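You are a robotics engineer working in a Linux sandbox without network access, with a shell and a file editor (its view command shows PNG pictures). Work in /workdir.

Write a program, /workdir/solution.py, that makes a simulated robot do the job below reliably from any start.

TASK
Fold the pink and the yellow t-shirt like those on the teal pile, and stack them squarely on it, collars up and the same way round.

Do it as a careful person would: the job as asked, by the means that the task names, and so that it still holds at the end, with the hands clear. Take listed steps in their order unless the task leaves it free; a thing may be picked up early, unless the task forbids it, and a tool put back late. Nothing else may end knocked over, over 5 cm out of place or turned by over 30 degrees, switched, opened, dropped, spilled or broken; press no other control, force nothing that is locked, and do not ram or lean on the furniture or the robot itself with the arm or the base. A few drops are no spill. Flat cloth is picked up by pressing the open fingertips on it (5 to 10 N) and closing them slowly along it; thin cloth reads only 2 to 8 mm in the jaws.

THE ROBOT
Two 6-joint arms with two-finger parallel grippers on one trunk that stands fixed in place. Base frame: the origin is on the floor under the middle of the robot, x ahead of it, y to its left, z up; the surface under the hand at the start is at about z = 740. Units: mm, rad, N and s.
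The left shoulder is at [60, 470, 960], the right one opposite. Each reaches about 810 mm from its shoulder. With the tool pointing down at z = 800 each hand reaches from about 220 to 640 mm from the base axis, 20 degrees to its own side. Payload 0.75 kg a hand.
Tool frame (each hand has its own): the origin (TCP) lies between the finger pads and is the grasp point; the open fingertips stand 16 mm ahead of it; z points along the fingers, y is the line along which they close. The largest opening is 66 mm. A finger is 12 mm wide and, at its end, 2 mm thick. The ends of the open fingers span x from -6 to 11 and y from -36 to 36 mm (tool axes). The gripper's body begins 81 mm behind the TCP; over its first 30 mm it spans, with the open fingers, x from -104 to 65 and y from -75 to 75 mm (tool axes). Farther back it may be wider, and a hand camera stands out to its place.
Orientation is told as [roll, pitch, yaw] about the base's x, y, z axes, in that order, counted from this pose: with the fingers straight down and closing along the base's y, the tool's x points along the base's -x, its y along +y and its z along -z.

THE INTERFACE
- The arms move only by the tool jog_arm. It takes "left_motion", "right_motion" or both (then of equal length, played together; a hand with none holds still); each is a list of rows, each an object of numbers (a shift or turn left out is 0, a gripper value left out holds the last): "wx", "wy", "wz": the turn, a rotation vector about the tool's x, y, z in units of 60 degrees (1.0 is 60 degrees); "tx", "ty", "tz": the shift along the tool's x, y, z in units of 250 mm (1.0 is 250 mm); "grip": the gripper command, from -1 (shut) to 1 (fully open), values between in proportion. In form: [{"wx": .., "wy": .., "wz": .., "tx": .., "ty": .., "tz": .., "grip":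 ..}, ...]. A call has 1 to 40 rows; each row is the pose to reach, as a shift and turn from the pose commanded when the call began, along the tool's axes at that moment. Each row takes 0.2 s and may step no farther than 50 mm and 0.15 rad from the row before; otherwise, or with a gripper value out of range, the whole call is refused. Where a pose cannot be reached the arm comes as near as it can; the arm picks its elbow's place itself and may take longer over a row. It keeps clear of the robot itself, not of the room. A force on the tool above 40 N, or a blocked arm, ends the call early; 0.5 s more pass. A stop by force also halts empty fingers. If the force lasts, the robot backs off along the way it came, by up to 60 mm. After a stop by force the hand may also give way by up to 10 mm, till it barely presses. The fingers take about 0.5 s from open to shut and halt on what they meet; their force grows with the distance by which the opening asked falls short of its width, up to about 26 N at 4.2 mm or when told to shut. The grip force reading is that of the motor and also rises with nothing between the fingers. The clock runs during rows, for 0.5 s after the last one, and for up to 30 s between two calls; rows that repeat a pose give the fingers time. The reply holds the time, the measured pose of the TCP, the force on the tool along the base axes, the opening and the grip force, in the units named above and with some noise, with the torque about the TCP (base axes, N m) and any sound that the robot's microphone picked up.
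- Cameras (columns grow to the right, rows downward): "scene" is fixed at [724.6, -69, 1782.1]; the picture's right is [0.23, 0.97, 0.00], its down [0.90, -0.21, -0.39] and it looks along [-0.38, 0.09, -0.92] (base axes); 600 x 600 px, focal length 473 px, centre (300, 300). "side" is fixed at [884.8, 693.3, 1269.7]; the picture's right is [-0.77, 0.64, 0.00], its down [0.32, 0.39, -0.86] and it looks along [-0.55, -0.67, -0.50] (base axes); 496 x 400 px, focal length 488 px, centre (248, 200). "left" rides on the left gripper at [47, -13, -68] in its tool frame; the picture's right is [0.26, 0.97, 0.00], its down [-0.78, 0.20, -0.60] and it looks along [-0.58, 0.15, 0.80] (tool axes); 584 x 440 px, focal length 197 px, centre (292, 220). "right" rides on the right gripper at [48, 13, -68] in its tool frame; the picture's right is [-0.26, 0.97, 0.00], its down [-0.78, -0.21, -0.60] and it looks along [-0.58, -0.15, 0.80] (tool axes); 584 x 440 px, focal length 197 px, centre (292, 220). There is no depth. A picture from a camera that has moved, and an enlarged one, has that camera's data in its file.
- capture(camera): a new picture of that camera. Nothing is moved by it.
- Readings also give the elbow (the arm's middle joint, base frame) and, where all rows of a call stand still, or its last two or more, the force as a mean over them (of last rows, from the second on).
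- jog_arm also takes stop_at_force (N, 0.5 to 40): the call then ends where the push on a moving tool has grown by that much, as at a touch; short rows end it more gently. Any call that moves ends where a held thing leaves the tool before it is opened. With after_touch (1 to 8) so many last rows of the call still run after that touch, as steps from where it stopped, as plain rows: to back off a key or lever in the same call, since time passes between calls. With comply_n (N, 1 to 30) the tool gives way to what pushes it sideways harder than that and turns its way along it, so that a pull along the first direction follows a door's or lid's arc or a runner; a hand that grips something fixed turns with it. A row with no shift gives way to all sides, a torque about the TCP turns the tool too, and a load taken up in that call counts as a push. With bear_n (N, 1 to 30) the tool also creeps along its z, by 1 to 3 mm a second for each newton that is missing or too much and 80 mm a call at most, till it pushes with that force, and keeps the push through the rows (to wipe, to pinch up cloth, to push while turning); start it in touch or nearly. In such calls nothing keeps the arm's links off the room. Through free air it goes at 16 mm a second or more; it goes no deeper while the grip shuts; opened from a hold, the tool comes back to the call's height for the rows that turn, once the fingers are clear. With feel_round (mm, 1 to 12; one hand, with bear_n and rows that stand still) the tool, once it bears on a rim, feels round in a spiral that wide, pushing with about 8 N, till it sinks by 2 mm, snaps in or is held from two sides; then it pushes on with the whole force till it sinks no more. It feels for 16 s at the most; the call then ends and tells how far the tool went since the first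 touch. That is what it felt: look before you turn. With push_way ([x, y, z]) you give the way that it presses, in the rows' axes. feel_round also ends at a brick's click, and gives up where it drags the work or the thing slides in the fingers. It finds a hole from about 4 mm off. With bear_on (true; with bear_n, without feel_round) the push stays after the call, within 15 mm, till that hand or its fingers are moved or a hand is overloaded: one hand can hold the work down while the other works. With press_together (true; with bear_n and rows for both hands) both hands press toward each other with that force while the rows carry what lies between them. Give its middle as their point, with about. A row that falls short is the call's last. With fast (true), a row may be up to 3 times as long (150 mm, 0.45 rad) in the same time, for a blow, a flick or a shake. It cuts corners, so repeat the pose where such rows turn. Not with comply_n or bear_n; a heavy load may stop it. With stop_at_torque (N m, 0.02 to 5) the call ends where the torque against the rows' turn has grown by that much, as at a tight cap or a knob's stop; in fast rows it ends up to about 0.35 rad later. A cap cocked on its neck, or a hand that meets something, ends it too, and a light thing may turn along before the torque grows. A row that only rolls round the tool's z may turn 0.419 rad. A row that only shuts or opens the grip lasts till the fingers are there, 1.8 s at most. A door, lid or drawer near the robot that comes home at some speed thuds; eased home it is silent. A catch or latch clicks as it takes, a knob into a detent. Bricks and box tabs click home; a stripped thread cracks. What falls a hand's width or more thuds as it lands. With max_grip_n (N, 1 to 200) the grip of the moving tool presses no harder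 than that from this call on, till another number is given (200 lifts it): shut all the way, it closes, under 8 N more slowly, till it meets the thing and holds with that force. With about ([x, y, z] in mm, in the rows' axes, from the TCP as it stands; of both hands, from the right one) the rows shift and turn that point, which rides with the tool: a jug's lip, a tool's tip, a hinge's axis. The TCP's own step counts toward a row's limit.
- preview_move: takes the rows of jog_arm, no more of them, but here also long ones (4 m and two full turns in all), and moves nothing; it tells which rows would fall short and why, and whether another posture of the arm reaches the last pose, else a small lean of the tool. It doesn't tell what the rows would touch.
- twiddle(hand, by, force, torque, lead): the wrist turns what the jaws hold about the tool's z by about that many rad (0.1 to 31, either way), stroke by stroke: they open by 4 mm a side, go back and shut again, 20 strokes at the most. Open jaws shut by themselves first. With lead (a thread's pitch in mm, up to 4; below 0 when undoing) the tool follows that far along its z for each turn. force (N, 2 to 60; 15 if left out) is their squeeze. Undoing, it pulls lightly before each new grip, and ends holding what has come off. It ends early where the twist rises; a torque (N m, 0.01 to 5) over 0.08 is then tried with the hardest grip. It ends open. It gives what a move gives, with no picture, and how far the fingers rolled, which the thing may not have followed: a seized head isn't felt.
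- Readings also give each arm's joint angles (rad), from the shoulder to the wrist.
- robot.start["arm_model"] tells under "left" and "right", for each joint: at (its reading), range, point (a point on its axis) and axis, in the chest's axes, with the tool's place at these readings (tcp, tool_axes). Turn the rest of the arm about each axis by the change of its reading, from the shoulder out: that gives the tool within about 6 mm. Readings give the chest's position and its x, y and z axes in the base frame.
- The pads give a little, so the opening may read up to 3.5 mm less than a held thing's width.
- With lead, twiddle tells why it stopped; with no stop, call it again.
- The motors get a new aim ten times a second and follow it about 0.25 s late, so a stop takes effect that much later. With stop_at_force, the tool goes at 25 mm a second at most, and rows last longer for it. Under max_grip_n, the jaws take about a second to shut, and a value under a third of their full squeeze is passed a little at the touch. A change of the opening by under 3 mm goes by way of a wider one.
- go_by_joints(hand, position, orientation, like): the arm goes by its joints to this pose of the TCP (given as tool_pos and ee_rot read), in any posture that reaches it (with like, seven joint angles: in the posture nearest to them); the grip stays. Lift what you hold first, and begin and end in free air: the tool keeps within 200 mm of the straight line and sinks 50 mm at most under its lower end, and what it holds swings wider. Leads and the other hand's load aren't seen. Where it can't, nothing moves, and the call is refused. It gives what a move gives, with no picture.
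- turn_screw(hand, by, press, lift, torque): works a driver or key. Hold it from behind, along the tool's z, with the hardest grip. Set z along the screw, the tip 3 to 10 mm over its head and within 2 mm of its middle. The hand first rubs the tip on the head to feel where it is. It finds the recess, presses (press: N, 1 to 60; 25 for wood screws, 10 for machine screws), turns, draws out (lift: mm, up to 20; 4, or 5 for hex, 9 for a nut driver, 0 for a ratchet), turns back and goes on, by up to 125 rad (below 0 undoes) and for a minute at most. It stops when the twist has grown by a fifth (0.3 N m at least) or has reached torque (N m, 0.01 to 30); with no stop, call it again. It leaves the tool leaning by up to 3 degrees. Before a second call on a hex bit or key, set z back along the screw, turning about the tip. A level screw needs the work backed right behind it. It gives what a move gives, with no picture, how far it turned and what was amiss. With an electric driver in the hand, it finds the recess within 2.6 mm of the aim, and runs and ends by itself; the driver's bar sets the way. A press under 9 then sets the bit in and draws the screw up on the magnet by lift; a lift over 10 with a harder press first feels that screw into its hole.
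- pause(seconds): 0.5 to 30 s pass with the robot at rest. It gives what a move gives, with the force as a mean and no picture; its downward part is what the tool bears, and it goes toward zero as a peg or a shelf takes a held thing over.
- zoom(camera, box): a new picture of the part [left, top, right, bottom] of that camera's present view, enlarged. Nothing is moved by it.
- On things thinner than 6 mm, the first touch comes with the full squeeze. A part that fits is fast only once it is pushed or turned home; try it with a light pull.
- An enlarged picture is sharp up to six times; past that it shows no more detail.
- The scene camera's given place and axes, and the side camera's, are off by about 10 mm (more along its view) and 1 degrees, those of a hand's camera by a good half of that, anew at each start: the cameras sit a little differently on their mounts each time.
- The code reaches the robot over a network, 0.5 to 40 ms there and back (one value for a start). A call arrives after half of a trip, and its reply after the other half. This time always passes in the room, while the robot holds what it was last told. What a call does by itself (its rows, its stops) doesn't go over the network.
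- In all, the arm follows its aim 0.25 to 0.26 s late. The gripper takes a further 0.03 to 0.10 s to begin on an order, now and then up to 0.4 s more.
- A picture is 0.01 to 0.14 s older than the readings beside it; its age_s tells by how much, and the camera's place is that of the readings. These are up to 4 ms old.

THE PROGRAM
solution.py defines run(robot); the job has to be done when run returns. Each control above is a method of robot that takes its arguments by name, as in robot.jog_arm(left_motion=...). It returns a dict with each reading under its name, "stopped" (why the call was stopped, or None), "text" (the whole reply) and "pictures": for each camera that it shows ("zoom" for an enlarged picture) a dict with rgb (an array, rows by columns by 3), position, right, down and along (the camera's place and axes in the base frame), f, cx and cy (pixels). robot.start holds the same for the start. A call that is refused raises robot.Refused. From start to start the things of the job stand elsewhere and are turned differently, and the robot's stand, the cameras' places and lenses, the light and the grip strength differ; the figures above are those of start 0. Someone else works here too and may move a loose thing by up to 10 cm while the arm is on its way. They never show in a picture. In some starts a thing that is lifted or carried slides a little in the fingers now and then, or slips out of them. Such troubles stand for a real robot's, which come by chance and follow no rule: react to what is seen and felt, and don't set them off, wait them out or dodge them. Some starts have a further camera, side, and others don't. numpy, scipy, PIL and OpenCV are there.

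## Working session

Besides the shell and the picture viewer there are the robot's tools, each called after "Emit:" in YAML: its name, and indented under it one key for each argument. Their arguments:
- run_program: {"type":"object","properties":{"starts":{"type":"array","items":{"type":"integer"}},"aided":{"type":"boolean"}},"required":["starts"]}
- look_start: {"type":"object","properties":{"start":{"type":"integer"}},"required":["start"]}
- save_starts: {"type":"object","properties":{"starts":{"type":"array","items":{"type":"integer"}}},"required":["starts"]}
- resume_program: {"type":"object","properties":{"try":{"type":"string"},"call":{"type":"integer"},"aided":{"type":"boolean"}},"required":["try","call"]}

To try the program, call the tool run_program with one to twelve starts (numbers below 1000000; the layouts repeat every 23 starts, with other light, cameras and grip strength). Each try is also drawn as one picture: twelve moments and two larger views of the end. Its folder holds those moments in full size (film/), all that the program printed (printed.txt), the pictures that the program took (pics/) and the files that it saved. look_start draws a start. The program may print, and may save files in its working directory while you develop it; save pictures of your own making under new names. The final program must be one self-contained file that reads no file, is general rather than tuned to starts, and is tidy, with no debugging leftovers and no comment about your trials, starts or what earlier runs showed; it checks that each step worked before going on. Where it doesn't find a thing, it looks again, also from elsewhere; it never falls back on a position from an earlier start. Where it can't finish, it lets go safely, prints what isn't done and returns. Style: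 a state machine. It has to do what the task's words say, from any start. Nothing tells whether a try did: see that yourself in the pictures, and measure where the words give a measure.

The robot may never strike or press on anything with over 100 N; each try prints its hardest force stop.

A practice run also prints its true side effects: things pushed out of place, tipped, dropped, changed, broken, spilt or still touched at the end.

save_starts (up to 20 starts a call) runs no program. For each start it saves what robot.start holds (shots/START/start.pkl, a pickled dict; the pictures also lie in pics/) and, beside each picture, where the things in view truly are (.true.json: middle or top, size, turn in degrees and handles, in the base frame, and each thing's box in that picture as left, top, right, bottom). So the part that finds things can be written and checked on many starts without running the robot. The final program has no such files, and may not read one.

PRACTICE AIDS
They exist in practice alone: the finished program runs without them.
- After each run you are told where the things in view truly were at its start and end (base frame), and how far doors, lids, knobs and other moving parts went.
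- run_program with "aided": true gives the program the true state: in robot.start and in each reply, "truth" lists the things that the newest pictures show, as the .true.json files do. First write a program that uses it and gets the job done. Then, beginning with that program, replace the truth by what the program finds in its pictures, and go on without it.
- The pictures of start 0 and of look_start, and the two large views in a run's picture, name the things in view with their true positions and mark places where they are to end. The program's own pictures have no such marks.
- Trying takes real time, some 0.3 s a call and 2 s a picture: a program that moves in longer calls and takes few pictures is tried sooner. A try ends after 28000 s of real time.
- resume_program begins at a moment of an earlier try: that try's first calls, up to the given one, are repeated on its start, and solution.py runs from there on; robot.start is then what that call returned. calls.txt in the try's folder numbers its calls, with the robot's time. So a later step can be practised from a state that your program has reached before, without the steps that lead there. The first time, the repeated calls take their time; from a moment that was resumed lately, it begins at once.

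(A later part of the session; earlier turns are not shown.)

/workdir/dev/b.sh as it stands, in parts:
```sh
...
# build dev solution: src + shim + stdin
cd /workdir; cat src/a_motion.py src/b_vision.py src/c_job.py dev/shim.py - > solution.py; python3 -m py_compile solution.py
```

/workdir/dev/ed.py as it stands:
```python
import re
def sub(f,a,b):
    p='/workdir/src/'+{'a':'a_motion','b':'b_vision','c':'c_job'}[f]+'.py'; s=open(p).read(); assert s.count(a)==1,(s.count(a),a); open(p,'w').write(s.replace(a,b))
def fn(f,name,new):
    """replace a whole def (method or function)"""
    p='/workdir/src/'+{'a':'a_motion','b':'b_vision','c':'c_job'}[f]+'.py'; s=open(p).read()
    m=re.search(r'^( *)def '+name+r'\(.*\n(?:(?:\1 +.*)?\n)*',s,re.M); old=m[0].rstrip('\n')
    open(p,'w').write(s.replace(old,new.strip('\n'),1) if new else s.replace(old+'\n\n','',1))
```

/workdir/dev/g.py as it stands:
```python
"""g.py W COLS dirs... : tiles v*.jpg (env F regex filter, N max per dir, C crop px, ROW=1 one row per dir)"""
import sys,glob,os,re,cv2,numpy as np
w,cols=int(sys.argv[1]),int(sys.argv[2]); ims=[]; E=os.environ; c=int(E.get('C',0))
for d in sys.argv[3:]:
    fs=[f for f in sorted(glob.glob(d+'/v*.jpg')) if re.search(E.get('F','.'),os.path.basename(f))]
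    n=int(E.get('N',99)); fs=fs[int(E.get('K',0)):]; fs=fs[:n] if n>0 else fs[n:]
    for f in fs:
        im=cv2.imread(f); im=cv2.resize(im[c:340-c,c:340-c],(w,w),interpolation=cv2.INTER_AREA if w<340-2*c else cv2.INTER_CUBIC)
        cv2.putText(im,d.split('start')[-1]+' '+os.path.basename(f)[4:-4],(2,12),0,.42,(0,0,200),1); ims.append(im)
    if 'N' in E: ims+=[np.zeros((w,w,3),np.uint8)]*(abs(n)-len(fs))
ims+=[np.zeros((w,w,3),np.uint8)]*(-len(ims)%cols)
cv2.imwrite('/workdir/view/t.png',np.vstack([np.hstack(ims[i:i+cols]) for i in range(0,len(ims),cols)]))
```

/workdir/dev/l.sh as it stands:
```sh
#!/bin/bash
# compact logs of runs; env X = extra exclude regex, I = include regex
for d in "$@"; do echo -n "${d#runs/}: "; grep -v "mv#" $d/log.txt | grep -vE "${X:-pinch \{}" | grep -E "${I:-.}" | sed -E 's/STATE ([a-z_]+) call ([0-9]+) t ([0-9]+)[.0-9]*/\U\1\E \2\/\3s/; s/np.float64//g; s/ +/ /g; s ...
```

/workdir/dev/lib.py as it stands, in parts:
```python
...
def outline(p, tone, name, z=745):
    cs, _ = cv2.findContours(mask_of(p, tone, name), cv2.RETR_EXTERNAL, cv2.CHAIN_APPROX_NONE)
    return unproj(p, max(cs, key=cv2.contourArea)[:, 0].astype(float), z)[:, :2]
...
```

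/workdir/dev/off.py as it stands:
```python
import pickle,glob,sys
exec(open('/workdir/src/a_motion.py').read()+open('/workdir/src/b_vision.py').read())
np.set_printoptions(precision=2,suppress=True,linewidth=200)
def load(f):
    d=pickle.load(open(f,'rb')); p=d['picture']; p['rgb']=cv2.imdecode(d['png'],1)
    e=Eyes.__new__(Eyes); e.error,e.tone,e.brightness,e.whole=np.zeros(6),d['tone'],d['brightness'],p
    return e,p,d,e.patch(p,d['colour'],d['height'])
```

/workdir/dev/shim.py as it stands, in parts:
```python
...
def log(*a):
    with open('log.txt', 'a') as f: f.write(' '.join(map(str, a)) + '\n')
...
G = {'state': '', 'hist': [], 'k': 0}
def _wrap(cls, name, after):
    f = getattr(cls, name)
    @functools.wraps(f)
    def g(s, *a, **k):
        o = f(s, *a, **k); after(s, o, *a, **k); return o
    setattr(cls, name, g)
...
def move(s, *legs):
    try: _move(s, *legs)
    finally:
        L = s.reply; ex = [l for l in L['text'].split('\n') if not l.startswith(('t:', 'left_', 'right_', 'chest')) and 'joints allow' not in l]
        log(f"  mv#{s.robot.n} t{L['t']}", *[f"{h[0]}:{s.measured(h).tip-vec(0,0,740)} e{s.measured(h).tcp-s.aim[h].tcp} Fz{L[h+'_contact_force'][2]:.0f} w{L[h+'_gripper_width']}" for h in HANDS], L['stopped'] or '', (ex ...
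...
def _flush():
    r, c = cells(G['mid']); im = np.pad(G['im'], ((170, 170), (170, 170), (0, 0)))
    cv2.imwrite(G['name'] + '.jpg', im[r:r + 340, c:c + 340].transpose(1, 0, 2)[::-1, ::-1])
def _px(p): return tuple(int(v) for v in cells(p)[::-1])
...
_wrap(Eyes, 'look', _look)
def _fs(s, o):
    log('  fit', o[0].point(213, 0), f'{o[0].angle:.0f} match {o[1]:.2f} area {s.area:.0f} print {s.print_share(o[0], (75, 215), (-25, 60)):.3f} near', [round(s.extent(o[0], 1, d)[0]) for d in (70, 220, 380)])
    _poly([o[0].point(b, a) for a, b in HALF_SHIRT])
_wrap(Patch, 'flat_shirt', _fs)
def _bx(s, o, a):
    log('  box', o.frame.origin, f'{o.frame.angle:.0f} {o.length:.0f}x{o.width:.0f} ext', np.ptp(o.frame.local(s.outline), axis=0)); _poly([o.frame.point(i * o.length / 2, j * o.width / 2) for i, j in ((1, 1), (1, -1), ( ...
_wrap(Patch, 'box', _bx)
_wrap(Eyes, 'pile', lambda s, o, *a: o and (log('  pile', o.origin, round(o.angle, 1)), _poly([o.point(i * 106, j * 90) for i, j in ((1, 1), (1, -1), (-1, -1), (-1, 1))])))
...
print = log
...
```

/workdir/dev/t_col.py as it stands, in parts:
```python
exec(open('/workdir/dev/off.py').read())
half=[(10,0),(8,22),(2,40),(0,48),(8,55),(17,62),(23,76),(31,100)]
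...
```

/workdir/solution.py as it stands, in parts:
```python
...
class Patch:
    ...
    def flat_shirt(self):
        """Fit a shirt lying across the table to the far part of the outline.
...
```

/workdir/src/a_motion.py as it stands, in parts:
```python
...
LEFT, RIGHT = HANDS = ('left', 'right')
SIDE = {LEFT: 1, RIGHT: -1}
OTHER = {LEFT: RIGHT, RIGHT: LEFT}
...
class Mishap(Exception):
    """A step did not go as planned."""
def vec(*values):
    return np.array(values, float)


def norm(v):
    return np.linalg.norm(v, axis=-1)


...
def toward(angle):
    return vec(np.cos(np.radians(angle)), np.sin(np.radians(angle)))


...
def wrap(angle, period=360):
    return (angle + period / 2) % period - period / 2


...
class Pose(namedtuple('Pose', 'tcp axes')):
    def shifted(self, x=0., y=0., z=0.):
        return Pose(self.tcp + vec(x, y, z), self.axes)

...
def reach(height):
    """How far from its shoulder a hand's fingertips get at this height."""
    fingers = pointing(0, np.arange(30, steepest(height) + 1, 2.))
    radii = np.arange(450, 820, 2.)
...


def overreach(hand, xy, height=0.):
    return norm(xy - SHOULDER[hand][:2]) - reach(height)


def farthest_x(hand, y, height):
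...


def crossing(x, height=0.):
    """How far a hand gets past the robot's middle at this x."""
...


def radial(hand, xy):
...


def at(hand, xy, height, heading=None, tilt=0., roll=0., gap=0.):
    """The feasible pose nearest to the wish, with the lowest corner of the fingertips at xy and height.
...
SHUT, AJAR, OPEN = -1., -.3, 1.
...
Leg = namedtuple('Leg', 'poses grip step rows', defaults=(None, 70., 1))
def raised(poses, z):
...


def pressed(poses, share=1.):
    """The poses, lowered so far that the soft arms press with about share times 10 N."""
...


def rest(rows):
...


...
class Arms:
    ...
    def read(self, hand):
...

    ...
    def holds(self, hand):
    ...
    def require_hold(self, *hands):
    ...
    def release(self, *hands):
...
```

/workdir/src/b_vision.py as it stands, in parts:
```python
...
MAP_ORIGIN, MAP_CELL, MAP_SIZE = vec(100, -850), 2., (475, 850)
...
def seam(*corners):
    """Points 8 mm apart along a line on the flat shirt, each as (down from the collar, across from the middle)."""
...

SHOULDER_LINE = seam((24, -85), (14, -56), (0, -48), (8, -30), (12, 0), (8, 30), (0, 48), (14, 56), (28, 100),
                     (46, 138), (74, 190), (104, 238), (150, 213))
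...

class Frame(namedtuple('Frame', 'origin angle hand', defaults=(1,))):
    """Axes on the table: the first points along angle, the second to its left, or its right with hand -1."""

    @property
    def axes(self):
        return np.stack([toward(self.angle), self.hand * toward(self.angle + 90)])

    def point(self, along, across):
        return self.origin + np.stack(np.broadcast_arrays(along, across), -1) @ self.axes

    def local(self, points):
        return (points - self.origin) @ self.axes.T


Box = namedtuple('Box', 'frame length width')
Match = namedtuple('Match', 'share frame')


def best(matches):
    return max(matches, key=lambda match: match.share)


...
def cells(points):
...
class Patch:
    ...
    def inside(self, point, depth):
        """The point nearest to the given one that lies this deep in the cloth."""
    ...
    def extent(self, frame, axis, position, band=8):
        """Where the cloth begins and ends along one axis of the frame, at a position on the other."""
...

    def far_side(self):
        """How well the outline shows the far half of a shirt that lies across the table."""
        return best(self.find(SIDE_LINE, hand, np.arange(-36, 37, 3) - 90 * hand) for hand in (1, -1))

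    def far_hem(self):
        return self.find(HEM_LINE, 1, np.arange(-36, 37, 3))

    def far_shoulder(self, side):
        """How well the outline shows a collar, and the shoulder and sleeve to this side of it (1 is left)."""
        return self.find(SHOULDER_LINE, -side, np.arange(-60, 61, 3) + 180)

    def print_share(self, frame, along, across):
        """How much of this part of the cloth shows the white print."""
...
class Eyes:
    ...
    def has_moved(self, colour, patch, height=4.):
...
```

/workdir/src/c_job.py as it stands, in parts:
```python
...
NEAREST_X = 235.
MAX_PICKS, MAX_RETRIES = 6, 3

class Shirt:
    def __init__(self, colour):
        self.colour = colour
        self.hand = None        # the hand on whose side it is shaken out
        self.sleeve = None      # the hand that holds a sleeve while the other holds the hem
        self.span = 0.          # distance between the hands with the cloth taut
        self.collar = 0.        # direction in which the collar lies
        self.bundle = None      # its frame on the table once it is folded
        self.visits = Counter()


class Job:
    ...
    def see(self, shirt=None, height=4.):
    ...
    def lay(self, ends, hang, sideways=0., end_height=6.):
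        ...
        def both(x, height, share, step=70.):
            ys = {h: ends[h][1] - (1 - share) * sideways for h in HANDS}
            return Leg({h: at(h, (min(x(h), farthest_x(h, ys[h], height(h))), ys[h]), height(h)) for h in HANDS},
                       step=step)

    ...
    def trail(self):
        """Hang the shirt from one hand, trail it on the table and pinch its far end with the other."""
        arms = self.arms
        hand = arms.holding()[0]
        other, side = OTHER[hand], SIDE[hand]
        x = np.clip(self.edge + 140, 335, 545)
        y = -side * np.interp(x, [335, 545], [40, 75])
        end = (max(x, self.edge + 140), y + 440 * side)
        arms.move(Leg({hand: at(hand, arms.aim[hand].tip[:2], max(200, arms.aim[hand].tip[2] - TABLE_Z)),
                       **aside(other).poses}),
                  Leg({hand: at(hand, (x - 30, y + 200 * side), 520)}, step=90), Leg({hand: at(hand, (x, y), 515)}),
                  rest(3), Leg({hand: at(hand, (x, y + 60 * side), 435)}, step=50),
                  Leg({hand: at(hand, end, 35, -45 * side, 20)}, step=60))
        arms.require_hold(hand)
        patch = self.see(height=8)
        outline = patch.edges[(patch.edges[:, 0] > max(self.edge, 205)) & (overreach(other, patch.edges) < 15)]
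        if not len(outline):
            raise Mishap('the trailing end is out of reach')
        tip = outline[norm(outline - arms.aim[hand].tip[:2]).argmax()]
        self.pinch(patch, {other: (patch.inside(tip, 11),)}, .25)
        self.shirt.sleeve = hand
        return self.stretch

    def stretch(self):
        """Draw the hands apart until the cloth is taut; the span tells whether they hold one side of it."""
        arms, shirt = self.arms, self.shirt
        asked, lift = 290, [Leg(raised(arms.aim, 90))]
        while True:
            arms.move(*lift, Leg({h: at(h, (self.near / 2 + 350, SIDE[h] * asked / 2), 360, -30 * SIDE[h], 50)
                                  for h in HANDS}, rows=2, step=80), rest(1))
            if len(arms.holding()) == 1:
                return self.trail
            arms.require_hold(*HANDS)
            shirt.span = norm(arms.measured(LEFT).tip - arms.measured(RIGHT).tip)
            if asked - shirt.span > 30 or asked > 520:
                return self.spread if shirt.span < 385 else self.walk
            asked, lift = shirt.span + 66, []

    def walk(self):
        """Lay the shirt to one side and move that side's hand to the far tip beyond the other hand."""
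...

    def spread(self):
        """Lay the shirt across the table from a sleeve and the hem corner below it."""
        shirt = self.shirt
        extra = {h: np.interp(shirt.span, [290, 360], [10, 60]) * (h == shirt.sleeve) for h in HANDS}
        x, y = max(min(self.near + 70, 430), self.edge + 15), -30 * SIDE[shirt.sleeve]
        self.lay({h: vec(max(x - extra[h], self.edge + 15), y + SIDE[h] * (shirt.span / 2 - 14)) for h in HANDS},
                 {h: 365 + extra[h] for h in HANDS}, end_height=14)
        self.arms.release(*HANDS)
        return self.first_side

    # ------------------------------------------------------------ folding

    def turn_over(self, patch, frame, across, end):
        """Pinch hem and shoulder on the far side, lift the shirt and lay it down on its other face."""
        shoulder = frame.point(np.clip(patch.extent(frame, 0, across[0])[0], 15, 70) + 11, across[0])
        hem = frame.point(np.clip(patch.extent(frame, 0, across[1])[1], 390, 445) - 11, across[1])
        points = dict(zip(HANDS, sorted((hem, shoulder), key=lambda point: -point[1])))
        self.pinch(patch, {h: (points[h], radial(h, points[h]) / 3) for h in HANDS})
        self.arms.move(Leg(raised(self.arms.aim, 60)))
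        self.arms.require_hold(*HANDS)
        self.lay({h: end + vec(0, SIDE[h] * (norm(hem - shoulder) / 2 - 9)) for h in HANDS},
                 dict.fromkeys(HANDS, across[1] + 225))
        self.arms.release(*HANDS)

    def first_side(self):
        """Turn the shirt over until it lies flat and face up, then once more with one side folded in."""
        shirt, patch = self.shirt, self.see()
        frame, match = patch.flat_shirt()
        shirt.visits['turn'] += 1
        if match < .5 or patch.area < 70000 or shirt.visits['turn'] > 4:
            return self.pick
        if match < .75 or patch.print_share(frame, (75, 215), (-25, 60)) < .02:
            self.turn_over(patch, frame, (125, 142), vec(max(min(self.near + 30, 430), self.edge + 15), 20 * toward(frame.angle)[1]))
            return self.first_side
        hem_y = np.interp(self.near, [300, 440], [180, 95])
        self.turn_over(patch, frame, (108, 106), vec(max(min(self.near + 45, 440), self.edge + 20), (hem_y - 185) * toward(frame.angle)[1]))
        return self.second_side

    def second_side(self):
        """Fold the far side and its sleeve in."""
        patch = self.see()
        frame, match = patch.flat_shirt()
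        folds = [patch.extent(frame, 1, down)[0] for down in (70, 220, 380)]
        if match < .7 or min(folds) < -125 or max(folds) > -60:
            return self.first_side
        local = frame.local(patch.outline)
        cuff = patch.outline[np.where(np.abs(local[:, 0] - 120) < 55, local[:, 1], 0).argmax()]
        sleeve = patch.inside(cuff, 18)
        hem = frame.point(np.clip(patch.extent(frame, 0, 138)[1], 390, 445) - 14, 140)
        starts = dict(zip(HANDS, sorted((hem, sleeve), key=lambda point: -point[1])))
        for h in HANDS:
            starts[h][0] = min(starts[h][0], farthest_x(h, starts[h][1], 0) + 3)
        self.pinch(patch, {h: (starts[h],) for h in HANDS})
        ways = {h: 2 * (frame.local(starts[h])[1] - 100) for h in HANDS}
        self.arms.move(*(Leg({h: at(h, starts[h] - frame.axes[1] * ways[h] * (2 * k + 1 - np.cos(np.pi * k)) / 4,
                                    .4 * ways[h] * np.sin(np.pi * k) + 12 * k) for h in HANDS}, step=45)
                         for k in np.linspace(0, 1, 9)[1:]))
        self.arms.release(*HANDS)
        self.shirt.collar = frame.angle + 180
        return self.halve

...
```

View /workdir/view/t.png

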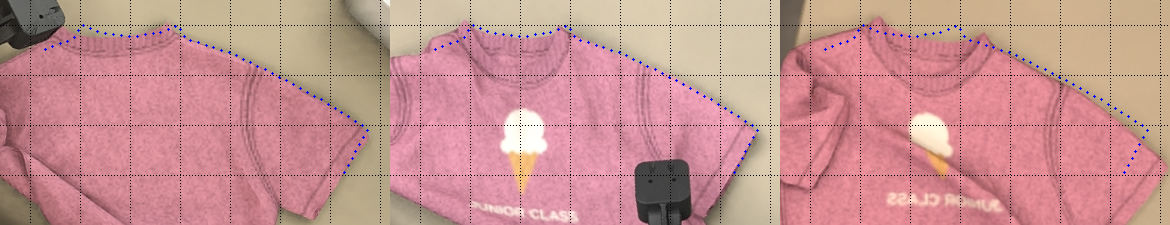

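```bash
cd /workdir && sed -i 's/^half=.*/half=[(12,0),(11.5,20),(6,40),(0,52),(9,62),(15,72),(25,100)]/' dev/t_col.py && python3 dev/t_col.py runs/05[13]*/v*{walk,first_side}.pkl
```

```text
(no output)
```

View /workdir/view/t.png

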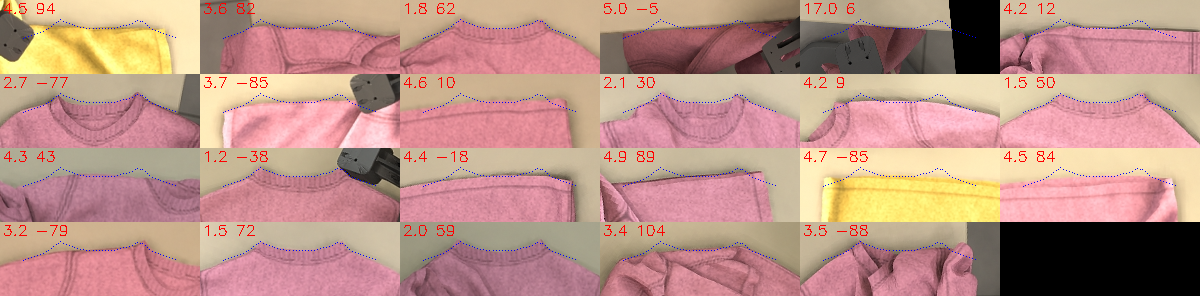

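```bash
cd /workdir && python3 - <<'E'
exec(open('dev/ed.py').read())
s=open('src/b_vision.py').read()
a=s.index("SHOULDER_LINE = "); b=s.index("class Frame(")
s=s[:a]+'''HEM_LINES = [seam((330, -156), (427, -155), (427, 155), (330, 156))]
SIDE_LINES = [seam((427, 0), (427, 155), (210, 158)),                                       # hem and side seam
              seam((45, 145), (25, 100), (15, 72), (9, 62), (0, 52), (6, 40), (12, 10)),    # shoulder and collar
              seam((170, 208), (104, 244), (66, 187))]                                      # sleeve


'''+s[b:]
open('src/b_vision.py','w').write(s)
fn('b','find','''
    def find(self, lines, hand, angles):
        """Lay lines of the flat shirt on the outline; gives the shirt's frame and the share of each line that fits."""
        line, starts = np.concatenate(lines), []
        inner = line + 25 * (vec(200, 0) - line) / norm(vec(200, 0) - line)[:, None]
        for angle in angles:
            turned = Frame(vec(0, 0), angle, hand)
            origins = self.outline[::2, None] - turned.point(427, 140)
            on, beside = (self.depth[cells(origins + turned.point(*points.T))] for points in (line, inner))
            cost = (np.minimum(np.abs(on), 20) + 20 * (beside < 0)).mean(1)
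            starts.append((cost.min(), *origins[cost.argmin(), 0], angle))

        def misfit(q, points=line):
            places = (Frame(q[:2], q[2], hand).point(*points.T) - MAP_ORIGIN) / MAP_CELL
            return ndimage.map_coordinates(self.depth, places.T[::-1], order=1, output=float, mode='nearest')

        q = least_squares(misfit, min(starts)[1:], loss='cauchy', f_scale=6, x_scale=[1, 1, .3]).x
        return Frame(q[:2], q[2], hand), [np.interp(np.abs(misfit(q, part)), [7, 20], [1, 0]).mean() for part in lines]
''')
fn('b','far_side','''
    def far_side(self):
        """Fit the far half of a shirt that lies across the table; its frame's second axis points away."""
        return max((self.find(SIDE_LINES, hand, np.arange(-27, 28, 3) - 90 * hand) for hand in (1, -1)),
                   key=lambda found: sum(found[1]))
''')
fn('b','far_hem','''
    def shows_hem(self):
        return self.find(HEM_LINES, 1, np.arange(-30, 31, 3))[1][0] > .9

    def far_tip(self, side):
        """The index of the outline's point that sticks out most, away from the robot and to this side."""
        return (self.outline @ vec(1, .7 * side)).argmax()

    def beside(self, index, distance, side):
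        """The point at this distance from an outline's point, going along the far edge to this side."""
        onward = np.roll(self.outline, -index, axis=0)[::-side]
        return onward[(norm(onward - self.outline[index]) > distance).argmax()]
''')
fn('b','far_shoulder','')
sub('b',"""Match = namedtuple('Match', 'share frame')


def best(matches):
    return max(matches, key=lambda match: match.share)
""","")
sub('c',"""        self.sleeve = None      # the hand that holds a sleeve while the other holds the hem
""","""        self.shift = 0.         # how far to the left it is laid down next
""")
sub('c',"(self.trail, self.stretch, self.walk, self.spread) \\\n                        else state","(self.trail, self.stretch, self.spread) else state")
sub('c',"        self.shirt.sleeve = hand\n","        self.shirt.shift = 0.\n")
sub('c',"""x = np.clip(self.edge + 140, 335, 545)
        y = -side * np.interp(x, [335, 545], [40, 75])""","""x = np.clip(self.edge + 140, 380, 545)
        y = -side * np.interp(x, [380, 545], [45, 75])""")
sub('c',"outline = patch.edges[(patch.edges[:, 0] > max(self.edge, 205)) &","outline = patch.edges[(patch.edges[:, 0] > max(self.edge, NEAREST_X)) &")
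sub('c',"return self.spread if shirt.span < 385 else self.walk","return self.spread")
fn('c','walk','')
fn('c','spread','''
    def spread(self):
        """Lay the shirt out and shift one hand: from the cuffs to a hem corner, from there to the shoulder above it."""
        arms, shirt = self.arms, self.shirt
        shirt.visits['spread'] += 1
        if shirt.visits['spread'] > MAX_SPREADS:
            raise Mishap('no side of the shirt was found')
        by_side = shirt.span < 400
        x = self.laying_x(45) if by_side else max(self.edge + 45, NEAREST_X + 15)
        self.lay({h: vec(x, shirt.shift + SIDE[h] * (shirt.span / 2 - 12)) for h in HANDS},
                 375 if by_side else 330, 12)
        patch = self.see()
        frame, fits = patch.far_side()
        if by_side and min(fits[:2]) > .6 and abs(wrap(frame.angle - 90, 180)) < 22:
            arms.release(*HANDS)
            return self.first_side
        if patch.shows_hem():
            hand = OTHER[shirt.hand]
            point = patch.outline[patch.far_tip(SIDE[hand])]
            shift = -SIDE[hand] * np.clip(70 - crossing(x + 240), 0, 150)
        else:
            tips = {h: patch.far_tip(-SIDE[h]) for h in HANDS}
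            hand = max(HANDS, key=lambda h: (patch.outline[tips[h]] - vec(0, shirt.shift)) @ vec(1, -.7 * SIDE[h]))
            point, shift = patch.beside(tips[hand], 120, SIDE[hand]), 0.
        point = patch.inside(point, 12)
        if overreach(hand, point) > 12:
            lack = 25 - crossing(point[0]) - SIDE[hand] * point[1]
            shirt.shift = np.clip(shirt.shift + SIDE[hand] * .8 * lack, -170, 170)
            arms.move(Leg(raised(arms.aim, 90)))
            return self.spread
        arms.move(Leg({hand: arms.aim[hand]}, AJAR), Leg({hand: arms.aim[hand].shifted(z=110)}, step=40))
        self.pinch(patch, {hand: (point,)}, .2, check=False)
        shirt.shift = shift
        return self.stretch
''')
sub('c',"MAX_PICKS, MAX_RETRIES = 6, 3","MAX_PICKS, MAX_SPREADS, MAX_RETRIES = 6, 8, 3")
fn('c','lay','''
    def laying_x(self, margin):
        """Where the hands end when they lay the shirt down, so that its far side stays in reach."""
        return max(min(self.near + margin, 430), self.edge + 15)

    def lay(self, ends, hang, end_height=6.):
        """Let the shirt, which hangs this long, touch down far out and draw it toward the robot up to ends."""
        def both(x, height, step=70.):
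            return Leg({h: at(h, (x, ends[h][1]), height) for h in HANDS}, step=step)

        end = ends[LEFT][0]
        out = min(end + hang + 60, *(farthest_x(h, ends[h][1], hang + 45) for h in HANDS))
        self.arms.move(both(out - 80, hang), both(out, hang + 45), rest(3), both(out - 45, hang + 5, 50),
                       both(end + 55, end_height + 69, 55),
                       Leg({h: at(h, ends[h], end_height, radial(h, ends[h]) / 2) for h in HANDS}, step=40))
        self.arms.require_hold(*HANDS)
''')
sub('c',"""for h in HANDS},
                 dict.fromkeys(HANDS, across[1] + 225))""","for h in HANDS}, across[1] + 225)")
fn('c','first_side','''
    def first_side(self):
        """Turn the shirt over until it lies flat and face up, then once more with one side folded in."""
        shirt, patch = self.shirt, self.see()
        frame, fits = patch.far_side()
        shirt.visits['turn'] += 1
        if min(fits[:2]) < .5 or patch.area < 70000 or shirt.visits['turn'] > 5:
            return self.pick
        hem_side = np.sign(frame.axes[0, 1])
        if min(fits[:2]) < .75 or patch.print_share(frame, (75, 215), (-25, 60)) < .02:
            self.turn_over(patch, frame, (125, 142), vec(self.laying_x(30), 20 * hem_side))
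            return self.first_side
        hem_y = np.interp(self.near, [300, 440], [180, 95])
        self.turn_over(patch, frame, (108, 106), vec(self.laying_x(40) + 5, (hem_y - 185) * hem_side))
        return self.second_side
''')
sub('c',"""        frame, match = patch.flat_shirt()
        folds""","""        frame, fits = patch.far_side()
        folds""")
sub('c',"if match < .7 or min(folds)","if min(fits) < .65 or min(folds)")
fn('c','pinch','''
    def pinch(self, patch, wishes, opening=.1, check=True):
        """Pinch the cloth on the table; wishes gives (point, heading, tilt) for each hand."""
        arms, push = self.arms, 1.
        for attempt in range(MAX_RETRIES):
            poses = {}
            for hand, (point, *posture) in wishes.items():
                point = patch.inside(point, 8 + 6 * attempt)
                if overreach(hand, point) > 25:
                    raise Mishap(f'the cloth at {point.round()} is beyond the {hand} hand')
                poses[hand] = at(hand, point - 5 * toward(radial(hand, point)), 0, *posture)
            if not attempt:
                arms.move(Leg(raised(poses, 90), opening, step=110), Leg(raised(poses, 45)))
                if check and self.eyes.has_moved(self.shirt.colour, patch):
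                    raise Mishap('the shirt has been moved')
            low = pressed(poses, push)
            try:
                arms.move(Leg(raised(poses, 25), opening + .15 * attempt, rows=3 if attempt else 1),
                          Leg(low, rows=2), Leg(raised(low, -1), SHUT))
                push += .25
            except Mishap:
                push -= .35
                continue
            wishes = {h: wish for h, wish in wishes.items() if not arms.holds(h)}
            if not wishes:
                return
        raise Mishap('the fingers did not catch the cloth')
''')
s=open('dev/shim.py').read()
a=s.index("def _fs("); b=s.index("def _bx(")
s=s[:a]+'''def _fs(s, o):
    log('  fit', o[0].point(213, 0), f'{o[0].angle:.0f}', '/'.join('%.0f' % (100 * v) for v in o[1]), f'A{s.area/1000:.0f} p{s.print_share(o[0], (75, 215), (-25, 60)):.2f}', *[round(s.extent(o[0], 1, d)[0]) for d in (70, 220, 380)])
    if min(o[1][:2]) > .4:
        for l in SIDE_LINES: cv2.polylines(G['im'], [np.array([_px(p) for p in o[0].point(*l.T)])], False, (255, 0, 0), 1)
    _flush()
_wrap(Patch, 'far_side', _fs)
'''+s[b:]
open('dev/shim.py','w').write(s)
E
cat > dev/h1.py <<'E'
def STOP(job,name):
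    if name=='make_room' and not G.get('rev') and int(job.edge)%4: job.unfolded.reverse()
    G['rev']=name=='make_room'
    return name=='set_aside' or job.arms.robot.t>190
E
dev/b.sh < dev/h1.py && python3 dev/fake.py 15 && dev/l.sh /tmp/fake | tail -c 300; python3 - <<'E'
exec(open('/workdir/dev/off.py').read())
for f in sorted(glob.glob('runs/053*/v*walk.pkl')):
    e,p,d,pa=load(f); i=pa.far_tip(-1); print(f[9:24],pa.find(HEM_LINES,1,np.arange(-30,31,3))[1][0].round(2),np.array(pa.far_side()[1]),pa.outline[i],pa.beside(i,120,1))
E
```

```text
f reach;PICK 75/73s;TRAIL 80/76s;trail: the trailing end is out of reach;PICK 86/88s;TRAIL 91/91s;trail: the trailing end is out of reach;PICK 97/104s;TRAIL 102/106s;trail: the trailing end is out of reach;PICK 108/119s;TRAIL 113/121s;trail: the trailing end is out of reach;PICK 119/134s;END 134.4;
start1/v07_44_w 0.99 [1. 0. 0.] [624.  80.] [618. 200.]
start15/v07_43_ 1.0 [0.59 0.77 0.18] [622.  94.] [598. 212.]
start16/v07_44_ 0.73 [0.41 0.68 0.54] [504. -52.] [502.  68.]
start19/v07_44_ 0.7 [0.32 0.89 0.55] [624. 156.] [632. 276.]
start19/v08_55_ 0.73 [0.31 1.   0.64] [680. 150.] [670. 270.]
start20/v07_43_ 0.68 [0.27 0.5  0.58] [636. 116.] [676. 230.]
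start22/v09_52_ 0.73 [0.39 0.46 0.53] [470.  32.] [494. 150.]
start3/v07_43_w 0.97 [0.42 0.6  0.36] [622. 170.] [662. 284.]
start8/v07_44_w 1.0 [0.32 0.87 0.  ] [530. -26.] [526.  94.]
```

Emit:
run_program:
  starts: [15,8,3,1,22,20,16,19]

```text
start 15: the program ran to its end; ended at 192 s after 146 calls; force stops 0; side effects: yellow shirt is still touched; picture: runs/056_start15/film.png
truly, at the start (base frame, mm): pink t-shirt middle [441.0, 371.0, 766.0], its own corners (two of the hem, then the upper outer ends) [[460.0, 367.0, 741.0], [418.0, 419.0, 741.0], [392.0, 452.0, 745.0], [516.0, 306.0, 741.0]], the middle of its top edge [426.0, 485.0, 741.0], 24% lying open; yellow t-shirt middle [434.0, -359.0, 766.0], its own corners (two of the hem, then the upper outer ends) [[421.0, -346.0, 741.0], [427.0, -413.0, 741.0], [432.0, -454.0, 745.0], [406.0, -264.0, 741.0]], the middle of its top edge [386.0, -463.0, 741.0], 24% lying open
truly, at the end (base frame, mm): pink t-shirt middle [438.0, 427.0, 760.0], its own corners (two of the hem, then the upper outer ends) [[470.0, 424.0, 741.0], [413.0, 477.0, 741.0], [388.0, 511.0, 746.0], [514.0, 345.0, 741.0]], the middle of its top edge [425.0, 546.0, 741.0], 26% lying open; yellow t-shirt middle [480.0, -22.0, 994.0], its own corners (two of the hem, then the upper outer ends) [[502.0, -170.0, 1010.0], [460.0, -83.0, 1013.0], [432.0, -49.0, 782.0], [530.0, 149.0, 1034.0]], the middle of its top edge [471.0, 138.0, 940.0], 20% lying open

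start 8: the program ran to its end; ended at 192 s after 143 calls; force stops 1, the hardest at 40 N; side effects: pink shirt is still touched; picture: runs/056_start8/film.png
truly, at the start (base frame, mm): pink t-shirt middle [318.0, 405.0, 766.0], its own corners (two of the hem, then the upper outer ends) [[334.0, 395.0, 741.0], [314.0, 458.0, 741.0], [301.0, 498.0, 745.0], [366.0, 318.0, 741.0]], the middle of its top edge [344.0, 517.0, 741.0], 24% lying open; yellow t-shirt middle [283.0, -391.0, 766.0], its own corners (two of the hem, then the upper outer ends) [[271.0, -377.0, 741.0], [271.0, -444.0, 741.0], [271.0, -486.0, 745.0], [264.0, -294.0, 741.0]], the middle of its top edge [224.0, -490.0, 741.0], 24% lying open; laundry basket middle [670.0, 550.0, 775.0], turned -85.0 degrees
truly, at the end (base frame, mm): pink t-shirt middle [391.0, -4.0, 747.0], its own corners (two of the hem, then the upper outer ends) [[387.0, -249.0, 742.0], [367.0, -113.0, 746.0], [256.0, 67.0, 744.0], [634.0, -25.0, 749.0]], the middle of its top edge [469.0, 166.0, 750.0], 69% lying open; yellow t-shirt middle [283.0, -452.0, 761.0], its own corners (two of the hem, then the upper outer ends) [[259.0, -429.0, 742.0], [275.0, -507.0, 741.0], [276.0, -549.0, 746.0], [263.0, -339.0, 741.0]], the middle of its top edge [232.0, -554.0, 742.0], 26% lying open; folded teal t-shirt middle [545.0, -394.0, 771.0], turned -89.0 degrees; folded teal t-shirt middle [555.0, -390.0, 750.0], turned -91.0 degrees

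start 3: the program ran to its end; ended at 121 s after 118 calls; force stops 0; side effects: yellow shirt is still touched; picture: runs/056_start3/film.png
truly, at the start (base frame, mm): pink t-shirt middle [630.0, 354.0, 766.0], its own corners (two of the hem, then the upper outer ends) [[646.0, 345.0, 741.0], [621.0, 407.0, 741.0], [605.0, 446.0, 745.0], [684.0, 271.0, 741.0]], the middle of its top edge [647.0, 468.0, 741.0], 24% lying open; yellow t-shirt middle [550.0, -397.0, 766.0], its own corners (two of the hem, then the upper outer ends) [[535.0, -386.0, 741.0], [550.0, -451.0, 741.0], [561.0, -492.0, 745.0], [508.0, -307.0, 741.0]], the middle of its top edge [516.0, -507.0, 741.0], 24% lying open
truly, at the end (base frame, mm): pink t-shirt middle [629.0, 502.0, 760.0], its own corners (two of the hem, then the upper outer ends) [[658.0, 489.0, 742.0], [617.0, 557.0, 741.0], [603.0, 596.0, 746.0], [685.0, 403.0, 741.0]], the middle of its top edge [650.0, 623.0, 742.0], 26% lying open; yellow t-shirt middle [310.0, -463.0, 733.0], its own corners (two of the hem, then the upper outer ends) [[263.0, -435.0, 506.0], [375.0, -448.0, 621.0], [365.0, -441.0, 894.0], [310.0, -448.0, 590.0]], the middle of its top edge [248.0, -451.0, 843.0], 12% lying open

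start 1: the program ran to its end; ended at 185 s after 144 calls; force stops 1, the hardest at 40 N; side effects: none; picture: runs/056_start1/film.png
truly, at the start (base frame, mm): pink t-shirt middle [484.0, 434.0, 766.0], its own corners (two of the hem, then the upper outer ends) [[498.0, 422.0, 741.0], [487.0, 488.0, 741.0], [480.0, 529.0, 745.0], [519.0, 342.0, 741.0]], the middle of its top edge [525.0, 542.0, 741.0], 24% lying open; yellow t-shirt middle [427.0, -356.0, 766.0], its own corners (two of the hem, then the upper outer ends) [[413.0, -344.0, 741.0], [424.0, -410.0, 741.0], [431.0, -451.0, 745.0], [392.0, -264.0, 741.0]], the middle of its top edge [386.0, -464.0, 741.0], 24% lying open
truly, at the end (base frame, mm): pink t-shirt middle [441.0, 17.0, 756.0], its own corners (two of the hem, then the upper outer ends) [[406.0, 113.0, 772.0], [392.0, -62.0, 778.0], [414.0, 57.0, 747.0], [411.0, 15.0, 768.0]], the middle of its top edge [337.0, 28.0, 742.0], 25% lying open; yellow t-shirt middle [417.0, -449.0, 761.0], its own corners (two of the hem, then the upper outer ends) [[400.0, -437.0, 741.0], [412.0, -504.0, 741.0], [419.0, -546.0, 745.0], [389.0, -341.0, 741.0]], the middle of its top edge [378.0, -557.0, 741.0], 25% lying open; folded teal t-shirt middle [695.0, -345.0, 771.0], turned -89.0 degrees

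start 22: the program ran to its end; ended at 192 s after 143 calls; force stops 1, the hardest at 40 N; side effects: pink shirt is still touched; picture: runs/056_start22/film.png
truly, at the start (base frame, mm): pink t-shirt middle [328.0, 230.0, 766.0], its own corners (two of the hem, then the upper outer ends) [[346.0, 229.0, 741.0], [297.0, 274.0, 741.0], [266.0, 302.0, 745.0], [412.0, 177.0, 741.0]], the middle of its top edge [295.0, 340.0, 741.0], 24% lying open; yellow t-shirt middle [285.0, -540.0, 766.0], its own corners (two of the hem, then the upper outer ends) [[272.0, -527.0, 741.0], [278.0, -593.0, 741.0], [282.0, -635.0, 745.0], [257.0, -445.0, 741.0]], the middle of its top edge [236.0, -644.0, 741.0], 24% lying open
truly, at the end (base frame, mm): pink t-shirt middle [347.0, 23.0, 757.0], its own corners (two of the hem, then the upper outer ends) [[333.0, -175.0, 759.0], [411.0, -5.0, 742.0], [400.0, 189.0, 760.0], [369.0, 43.0, 741.0]], the middle of its top edge [329.0, 151.0, 771.0], 27% lying open; yellow t-shirt middle [285.0, -540.0, 766.0], its own corners (two of the hem, then the upper outer ends) [[272.0, -527.0, 741.0], [278.0, -593.0, 741.0], [282.0, -635.0, 745.0], [257.0, -445.0, 741.0]], the middle of its top edge [236.0, -644.0, 741.0], 24% lying open; folded teal t-shirt middle [545.0, -595.0, 771.0], turned -89.0 degrees; folded teal t-shirt middle [555.0, -591.0, 750.0], turned -91.0 degrees

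start 20: the program ran to its end; ended at 190 s after 149 calls; force stops 2, the hardest at 40 N; side effects: pink shirt is still touched; picture: runs/056_start20/film.png
truly, at the start (base frame, mm): pink t-shirt middle [625.0, 449.0, 766.0], its own corners (two of the hem, then the upper outer ends) [[644.0, 444.0, 741.0], [605.0, 498.0, 741.0], [581.0, 533.0, 745.0], [697.0, 380.0, 741.0]], the middle of its top edge [616.0, 563.0, 741.0], 24% lying open; yellow t-shirt middle [601.0, -428.0, 766.0], its own corners (two of the hem, then the upper outer ends) [[586.0, -416.0, 741.0], [599.0, -482.0, 741.0], [608.0, -523.0, 745.0], [563.0, -337.0, 741.0]], the middle of its top edge [563.0, -537.0, 741.0], 24% lying open
truly, at the end (base frame, mm): pink t-shirt middle [535.0, 20.0, 772.0], its own corners (two of the hem, then the upper outer ends) [[480.0, -222.0, 828.0], [700.0, -140.0, 751.0], [637.0, 138.0, 741.0], [494.0, 73.0, 741.0]], the middle of its top edge [467.0, 153.0, 799.0], 55% lying open; yellow t-shirt middle [600.0, -520.0, 760.0], its own corners (two of the hem, then the upper outer ends) [[571.0, -502.0, 742.0], [600.0, -575.0, 741.0], [608.0, -617.0, 746.0], [563.0, -413.0, 741.0]], the middle of its top edge [566.0, -629.0, 742.0], 25% lying open; folded teal t-shirt middle [845.0, -394.0, 771.0], turned -89.0 degrees; folded teal t-shirt middle [855.0, -390.0, 750.0], turned -91.0 degrees

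start 16: the program ran to its end; ended at 192 s after 144 calls; force stops 0; side effects: none; picture: runs/056_start16/film.png
truly, at the start (base frame, mm): pink t-shirt middle [376.0, 415.0, 766.0], its own corners (two of the hem, then the upper outer ends) [[394.0, 409.0, 741.0], [358.0, 466.0, 741.0], [335.0, 501.0, 745.0], [443.0, 343.0, 741.0]], the middle of its top edge [373.0, 530.0, 741.0], 24% lying open; yellow t-shirt middle [312.0, -302.0, 766.0], its own corners (two of the hem, then the upper outer ends) [[295.0, -292.0, 741.0], [319.0, -355.0, 741.0], [334.0, -394.0, 745.0], [260.0, -217.0, 741.0]], the middle of its top edge [292.0, -415.0, 741.0], 24% lying open
truly, at the end (base frame, mm): pink t-shirt middle [376.0, 415.0, 766.0], its own corners (two of the hem, then the upper outer ends) [[394.0, 409.0, 741.0], [358.0, 466.0, 741.0], [335.0, 501.0, 745.0], [443.0, 343.0, 741.0]], the middle of its top edge [373.0, 530.0, 741.0], 24% lying open; yellow t-shirt middle [349.0, 35.0, 762.0], its own corners (two of the hem, then the upper outer ends) [[352.0, -156.0, 742.0], [321.0, -68.0, 748.0], [279.0, 32.0, 752.0], [460.0, 84.0, 745.0]], the middle of its top edge [352.0, 88.0, 767.0], 27% lying open; folded teal t-shirt middle [595.0, -345.0, 771.0], turned -89.0 degrees; folded teal t-shirt middle [605.0, -341.0, 750.0], turned -91.0 degrees

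start 19: the program ran to its end; ended at 192 s after 135 calls; force stops 2, the hardest at 40 N; side effects: pink shirt is still touched; picture: runs/056_start19/film.png
truly, at the start (base frame, mm): pink t-shirt middle [571.0, 234.0, 766.0], its own corners (two of the hem, then the upper outer ends) [[589.0, 231.0, 741.0], [544.0, 280.0, 741.0], [515.0, 311.0, 745.0], [651.0, 176.0, 741.0]], the middle of its top edge [546.0, 346.0, 741.0], 24% lying open; yellow t-shirt middle [467.0, -435.0, 766.0], its own corners (two of the hem, then the upper outer ends) [[456.0, -421.0, 741.0], [454.0, -487.0, 741.0], [454.0, -530.0, 745.0], [450.0, -338.0, 741.0]], the middle of its top edge [407.0, -533.0, 741.0], 24% lying open
truly, at the end (base frame, mm): pink t-shirt middle [144.0, -13.0, 1089.0], its own corners (two of the hem, then the upper outer ends) [[169.0, -62.0, 1210.0], [113.0, 92.0, 1123.0], [200.0, -55.0, 1113.0], [146.0, -133.0, 926.0]], the middle of its top edge [101.0, -30.0, 975.0], 14% lying open; yellow t-shirt middle [467.0, -435.0, 766.0], its own corners (two of the hem, then the upper outer ends) [[456.0, -421.0, 741.0], [454.0, -487.0, 741.0], [454.0, -530.0, 745.0], [450.0, -338.0, 741.0]], the middle of its top edge [407.0, -533.0, 741.0], 24% lying open
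```

```bash
cd /workdir && X='pinch \{|survey|calibrate|stretch call|STATE trail' W=90 dev/l.sh runs/056*
```

```text
056_start1:  cal -0.9,0.1,-0.5,0.2,-2.4 0.0,-0.2,-0.1,2.2,-0.1 -3.5,-0.4,10.1,-0.7,0.4,0.8; res 2,71,5,1,1,1,1,2,4 -0,-1,-1,1,2,1,-0,-2; pile [ 697 -341] 0.3;MAKE_ROOM 56/49s edge 304;PICK 62/56s;SPREAD 79/80s span 458; fit [282 25] -101 41/63/0 A89 p0.00 33 63 97;SPREAD 91/98s span 469; fit [296 61] -96 12/65/63 A61 p0.02 28 36 56;SPREAD 101/113s span 397; fit [455 37] -89 97/91/100 A107 p0.00 -89 -107 -109;FIRST_SIDE 105/121s; fit [455 39] -89 98/85/100 A119 p0.00 -116 -117 -126;FIRST_SIDE 113/134s; fit [471 5] -84 99/100/91 A121 p0.17 -116 -115 -144;SECOND_SIDE 121/151s; fit [454 24] -88 100/97/69 A109 p0.01 -94 -89 -94;HALVE 128/165s; box [450 13] 273 406x157 ext [422 193];SWING 139/180s; box [468 11] 92 197x166 ext [219 187];SWING 142/185s; box [434 17] 171 179x180 ext [206 199];SET_ASIDE 144/185s;END 185.3;
056_start15:  cal 0.8,-0.0,-0.2,-2.6,1.9 -1.0,-0.2,0.0,2.1,2.5 -3.2,-1.1,-4.2,-0.4,0.1,0.8; res 1,0,0,1,0,1,1,0,1 0,0,-1,-1,-0,-0,0,0; pile [ 691 -443] -1.9;MAKE_ROOM 50/42s edge 286;PICK 56/50s;SPREAD 71/70s span 402; fit [312 44] -81 32/20/66 A56 p0.00 121 18 -6;SPREAD 78/82s span 234; fit [ 338 -156] 75 54/0/0 A35 p0.00 68 68 -59;SPREAD 86/96s span 278; fit [245 99] -88 78/0/0 A16 p0.00 132 132 34;SPREAD 93/107s span 239; fit [ 380 -190] 121 66/0/0 A17 p0.00 57 57 13;SPREAD 100/123s span 216; fit [451 166] -139 73/0/0 A14 p0.00 121 121 46;SPREAD 107/136s span 219; fit [ 395 -200] 119 78/0/0 A17 p0.00 118 118 26;spread: the fingers did not catch the cloth;PICK 118/156s;pick: the shirt has been moved;PICK 123/159s;SPREAD 137/177s span 348; fit [391 21] -55 89/0/0 A64 p0.00 13 -132 -99;SPREAD 146/191s span 331;END 191.9;
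056_start16:  cal -1.8,0.1,-0.2,2.8,-0.1 0.7,-0.3,0.2,-3.4,1.7 -5.6,-3.1,21.5,-0.6,1.1,0.5; res 1,2,6,1,2,1 0,0,0,0,0,-1,-0,0; pile [ 593 -351] 1.5;MAKE_ROOM 53/44s edge 206;PICK 55/44s;SPREAD 71/67s span 419; fit [299 -31] 88 81/0/0 A63 p0.00 2 -48 -50;SPREAD 79/85s span 283; fit [379 23] -63 73/0/0 A60 p0.02 -54 -102 -72;SPREAD 88/100s span 362; fit [387 92] -69 100/0/0 A75 p0.00 2 -114 -113;SPREAD 100/117s span 531; fit [150 8] -62 42/0/66 A57 p0.00 184 104 19;SPREAD 110/133s span 410; fit [222 -90] 112 38/39/66 A52 p0.00 59 27 93;SPREAD 118/146s span 298; fit [458 -35] 102 86/0/0 A65 p0.00 -44 -133 -143;SPREAD 122/153s span 298; fit [430 63] -77 90/0/0 A70 p0.00 -22 -147 -124;SPREAD 132/170s span 363; fit [352 -80] 115 73/0/0 A54 p0.00 80 -36 -14;SPREAD 141/185s span 338;spread: no side of the shirt was found;PICK 144/191s;END 191.9;
056_start19: PICK 16/15s;SPREAD 32/37s span 472; fit [354 43] -115 29/97/51 A81 p0.09 -65 -13 76;SPREAD 42/53s span 414; fit [418 55] -115 81/44/99 A83 p0.00 -14 -75 3;SPREAD 51/68s span 358; fit [335 -79] 128 24/97/56 A73 p0.00 -36 -29 76;SPREAD 62/86s span 505; fit [313 33] 107 49/83/100 A61 p0.00 -11 24 61;SPREAD 71/101s span 375; fit [444 39] -74 33/81/32 A103 p0.00 -82 -132 37;SPREAD 75/108s span 375; fit [446 -55] -72 27/86/42 A103 p0.00 -80 -132 36;SPREAD 86/126s span 415; fit [342 -13] -97 63/83/100 A62 p0.00 -30 -4 81;SPREAD 97/143s span 513; fit [294 104] -106 50/90/46 A63 p0.00 4 34 26;SPREAD 106/157s span 373;spread: no side of the shirt was found;put_down: a move ended early: out of reach;put_down: a move ended early: out of reach;put_down: a move ended early: out of reach;PICK 111/165s;pick: the pink shirt is not in view;put_down: a move ended early: out of reach;put_down: a move ended early: out of reach;put_down: a move ended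 early: out of reach;PICK 119/174s;pick: no part of the shirt is in reach;put_down: a move ended early: out of reach;put_down: a move ended early: out of reach;put_down: a move ended early: out of reach;PICK 127/184s;pick: the pink shirt is not in view;put_down: a move ended early: out of reach;put_down: a move ended early: out of reach;put_down: a move ended early: out of reach;PICK 135/191s;END 191.9;
056_start20:  cal -0.1,0.0,-0.1,1.8,1.1 -0.3,-0.0,-0.0,2.3,-2.1 2.6,3.2,-6.3,0.3,-0.2,0.8; res 0,0,0,0,1,0,1 1,1,-0,-0,-0,-1,-0,0; pile [ 854 -385] 0.4;MAKE_ROOM 56/49s edge 440;PICK 62/57s;SPREAD 77/78s span 416; fit [565 -49] 89 100/0/0 A75 p0.00 -3 -92 -106;SPREAD 90/98s span 456; fit [421 177] 94 11/69/94 A52 p0.00 32 47 43;SPREAD 99/112s span 354; fit [417 -16] 71 90/0/0 A45 p0.00 54 1 -45;SPREAD 109/128s span 285; fit [ 431 -116] 73 77/0/0 A34 p0.00 -14 -18 -80;SPREAD 118/142s span 347; fit [ 458 -137] 126 73/0/0 A26 p0.00 74 -36 73;spread: the fingers did not catch the cloth;PICK 129/164s;SPREAD 145/184s span 458; fit [525 0] -62 78/34/22 A79 p0.04 0 -51 -61;SPREAD 149/190s span 458;END 190.2;
056_start22:  cal 1.4,-0.1,0.1,-2.3,0.3 -1.5,-0.2,-0.2,3.0,-0.8 -10.9,-0.4,1.6,0.2,0.1,-0.2; res 0,1,1,2,2,1 1,0,-1,-0,-1,-2,0,1; pile [ 553 -589] -1.3;MAKE_ROOM 50/42s edge 216;PICK 52/42s;SPREAD 68/64s span 497; fit [265 52] -104 35/95/58 A87 p0.00 -46 -7 38;SPREAD 78/80s span 403; fit [360 48] 66 52/69/100 A96 p0.00 -46 -122 -72;SPREAD 82/87s span 403; fit [374 -0] -89 92/100/73 A103 p0.00 -39 -117 -108;SPREAD 91/102s span 362; fit [266 -87] -78 25/78/58 A59 p0.00 47 12 110;SPREAD 101/119s span 289; fit [ 443 -117] 143 88/0/26 A54 p0.00 53 35 -59;SPREAD 112/137s span 415; fit [147 -4] 78 19/0/56 A43 p0.00 110 98 42;SPREAD 120/150s span 308; fit [211 -42] 76 76/0/0 A25 p0.00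 76 53 10;SPREAD 127/162s span 240; fit [333 68] -49 92/0/0 A42 p0.00 -53 -78 -65;SPREAD 135/176s span 287;spread: no side of the shirt was found;PICK 138/187s;END 191.8;
056_start3:  cal -0.1,-0.1,-0.0,1.0,-1.2 -0.9,-0.1,-0.1,2.5,-1.4 1.6,0.4,7.8,-0.2,-0.3,-1.7; res 63,0,1,1,66,0,0,0 1,1,-0,-0,-1,-1,0,-0; pile [ 852 -391] 0.8;MAKE_ROOM 51/42s edge 450;PICK 57/50s;SPREAD 73/70s span 442; fit [606 58] -88 100/0/0 A89 p0.00 -91 -112 -122;SPREAD 77/76s span 442; fit [595 111] -89 100/0/0 A88 p0.00 -84 -106 -118;SPREAD 88/93s span 475; fit [ 430 -181] 103 23/91/37 A67 p0.00 25 36 68;SPREAD 97/107s span 368; fit [533 -28] 96 88/94/41 A94 p0.19 -69 -87 -54;FIRST_SIDE 101/115s; fit [ 236 -435] -95 86/0/0 A28 p0.00 135 57 -6;PICK 103/115s;pick: no part of the shirt is in reach;PICK 106/116s;pick: no part of the shirt is in reach;PICK 109/117s;pick: no part of the shirt is in reach;PICK 112/118s;pick: no part of the shirt is in reach;PICK 115/119s;pick: no part of the shirt is in reach;PICK 118/121s;END 121.0;
056_start8:  cal 0.5,-0.2,-0.2,-3.8,-4.0 -0.5,0.2,-0.1,-1.8,0.3 1.9,-2.8,-12.7,-0.1,-0.1,-0.3; res 0,0,1,0,1 0,0,0,0,0,-1,0,-1; pile [ 548 -404] 2.6;MAKE_ROOM 57/49s edge 212;PICK 63/56s;SPREAD 78/76s span 418; fit [344 54] -129 64/71/19 A96 p0.00 -62 -151 -11;SPREAD 91/101s span 512; fit [241 20] -121 55/75/58 A71 p0.04 -50 0 103;SPREAD 101/118s span 413; fit [343 36] 57 80/95/100 A91 p0.00 -25 -118 -69;SPREAD 110/133s span 362; fit [377 -87] 68 93/0/0 A71 p0.00 35 -93 -176;SPREAD 119/152s span 293; fit [ 433 -146] 142 43/0/30 A58 p0.00 68 -19 -47;SPREAD 128/167s span 371; fit [258 -47] 58 70/0/0 A40 p0.00 77 25 4;SPREAD 137/182s span 344; fit [269 25] 64 47/33/59 A77 p0.00 86 16 92;END 192.3;
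```

```bash
cd /workdir && grep -E "^calibrate" -B1 runs/056_start19/log.txt | cut -c1-330 | head -4; F='spread' N=6 C=20 python3 dev/g.py 190 6 runs/056_start{15,16,19,20,22,3,8}
```

```text
  mv#10 t6.8 l:[530. 170. 159.] e[0. 0. 0.] Fz4 w0.1 r:[ 527. -169.  164.] e[0. 0. 0.] Fz2 w0.0 stopped in row 3 (right hand): the force on the tool passed its limit at 40 N (the readings are from after the stop); the commanded pose is now the measured one (['stops so far: 1, the hardest at 40 N', 'stopped in row 3 (right hand):
calibrate: a move ended early: stopped in row 3 (right hand): the force on the tool passed its limit at 40 N (the readings are from after the stop); the commanded pose is now the measured one
--
  mv#15 t13.1 l:[532. 173. 164.] e[0. 0. 0.] Fz2 w0.1 r:[ 531. -169.  162.] e[0. 0. 0.] Fz3 w0.0 stopped in row 3 (left hand): the force on the tool passed its limit at 40 N (the readings are from after the stop) (hand on the other arm); the commanded pose is now the measured one (['stops so far: 2, the hardest at 40 N', 'stoppe
```

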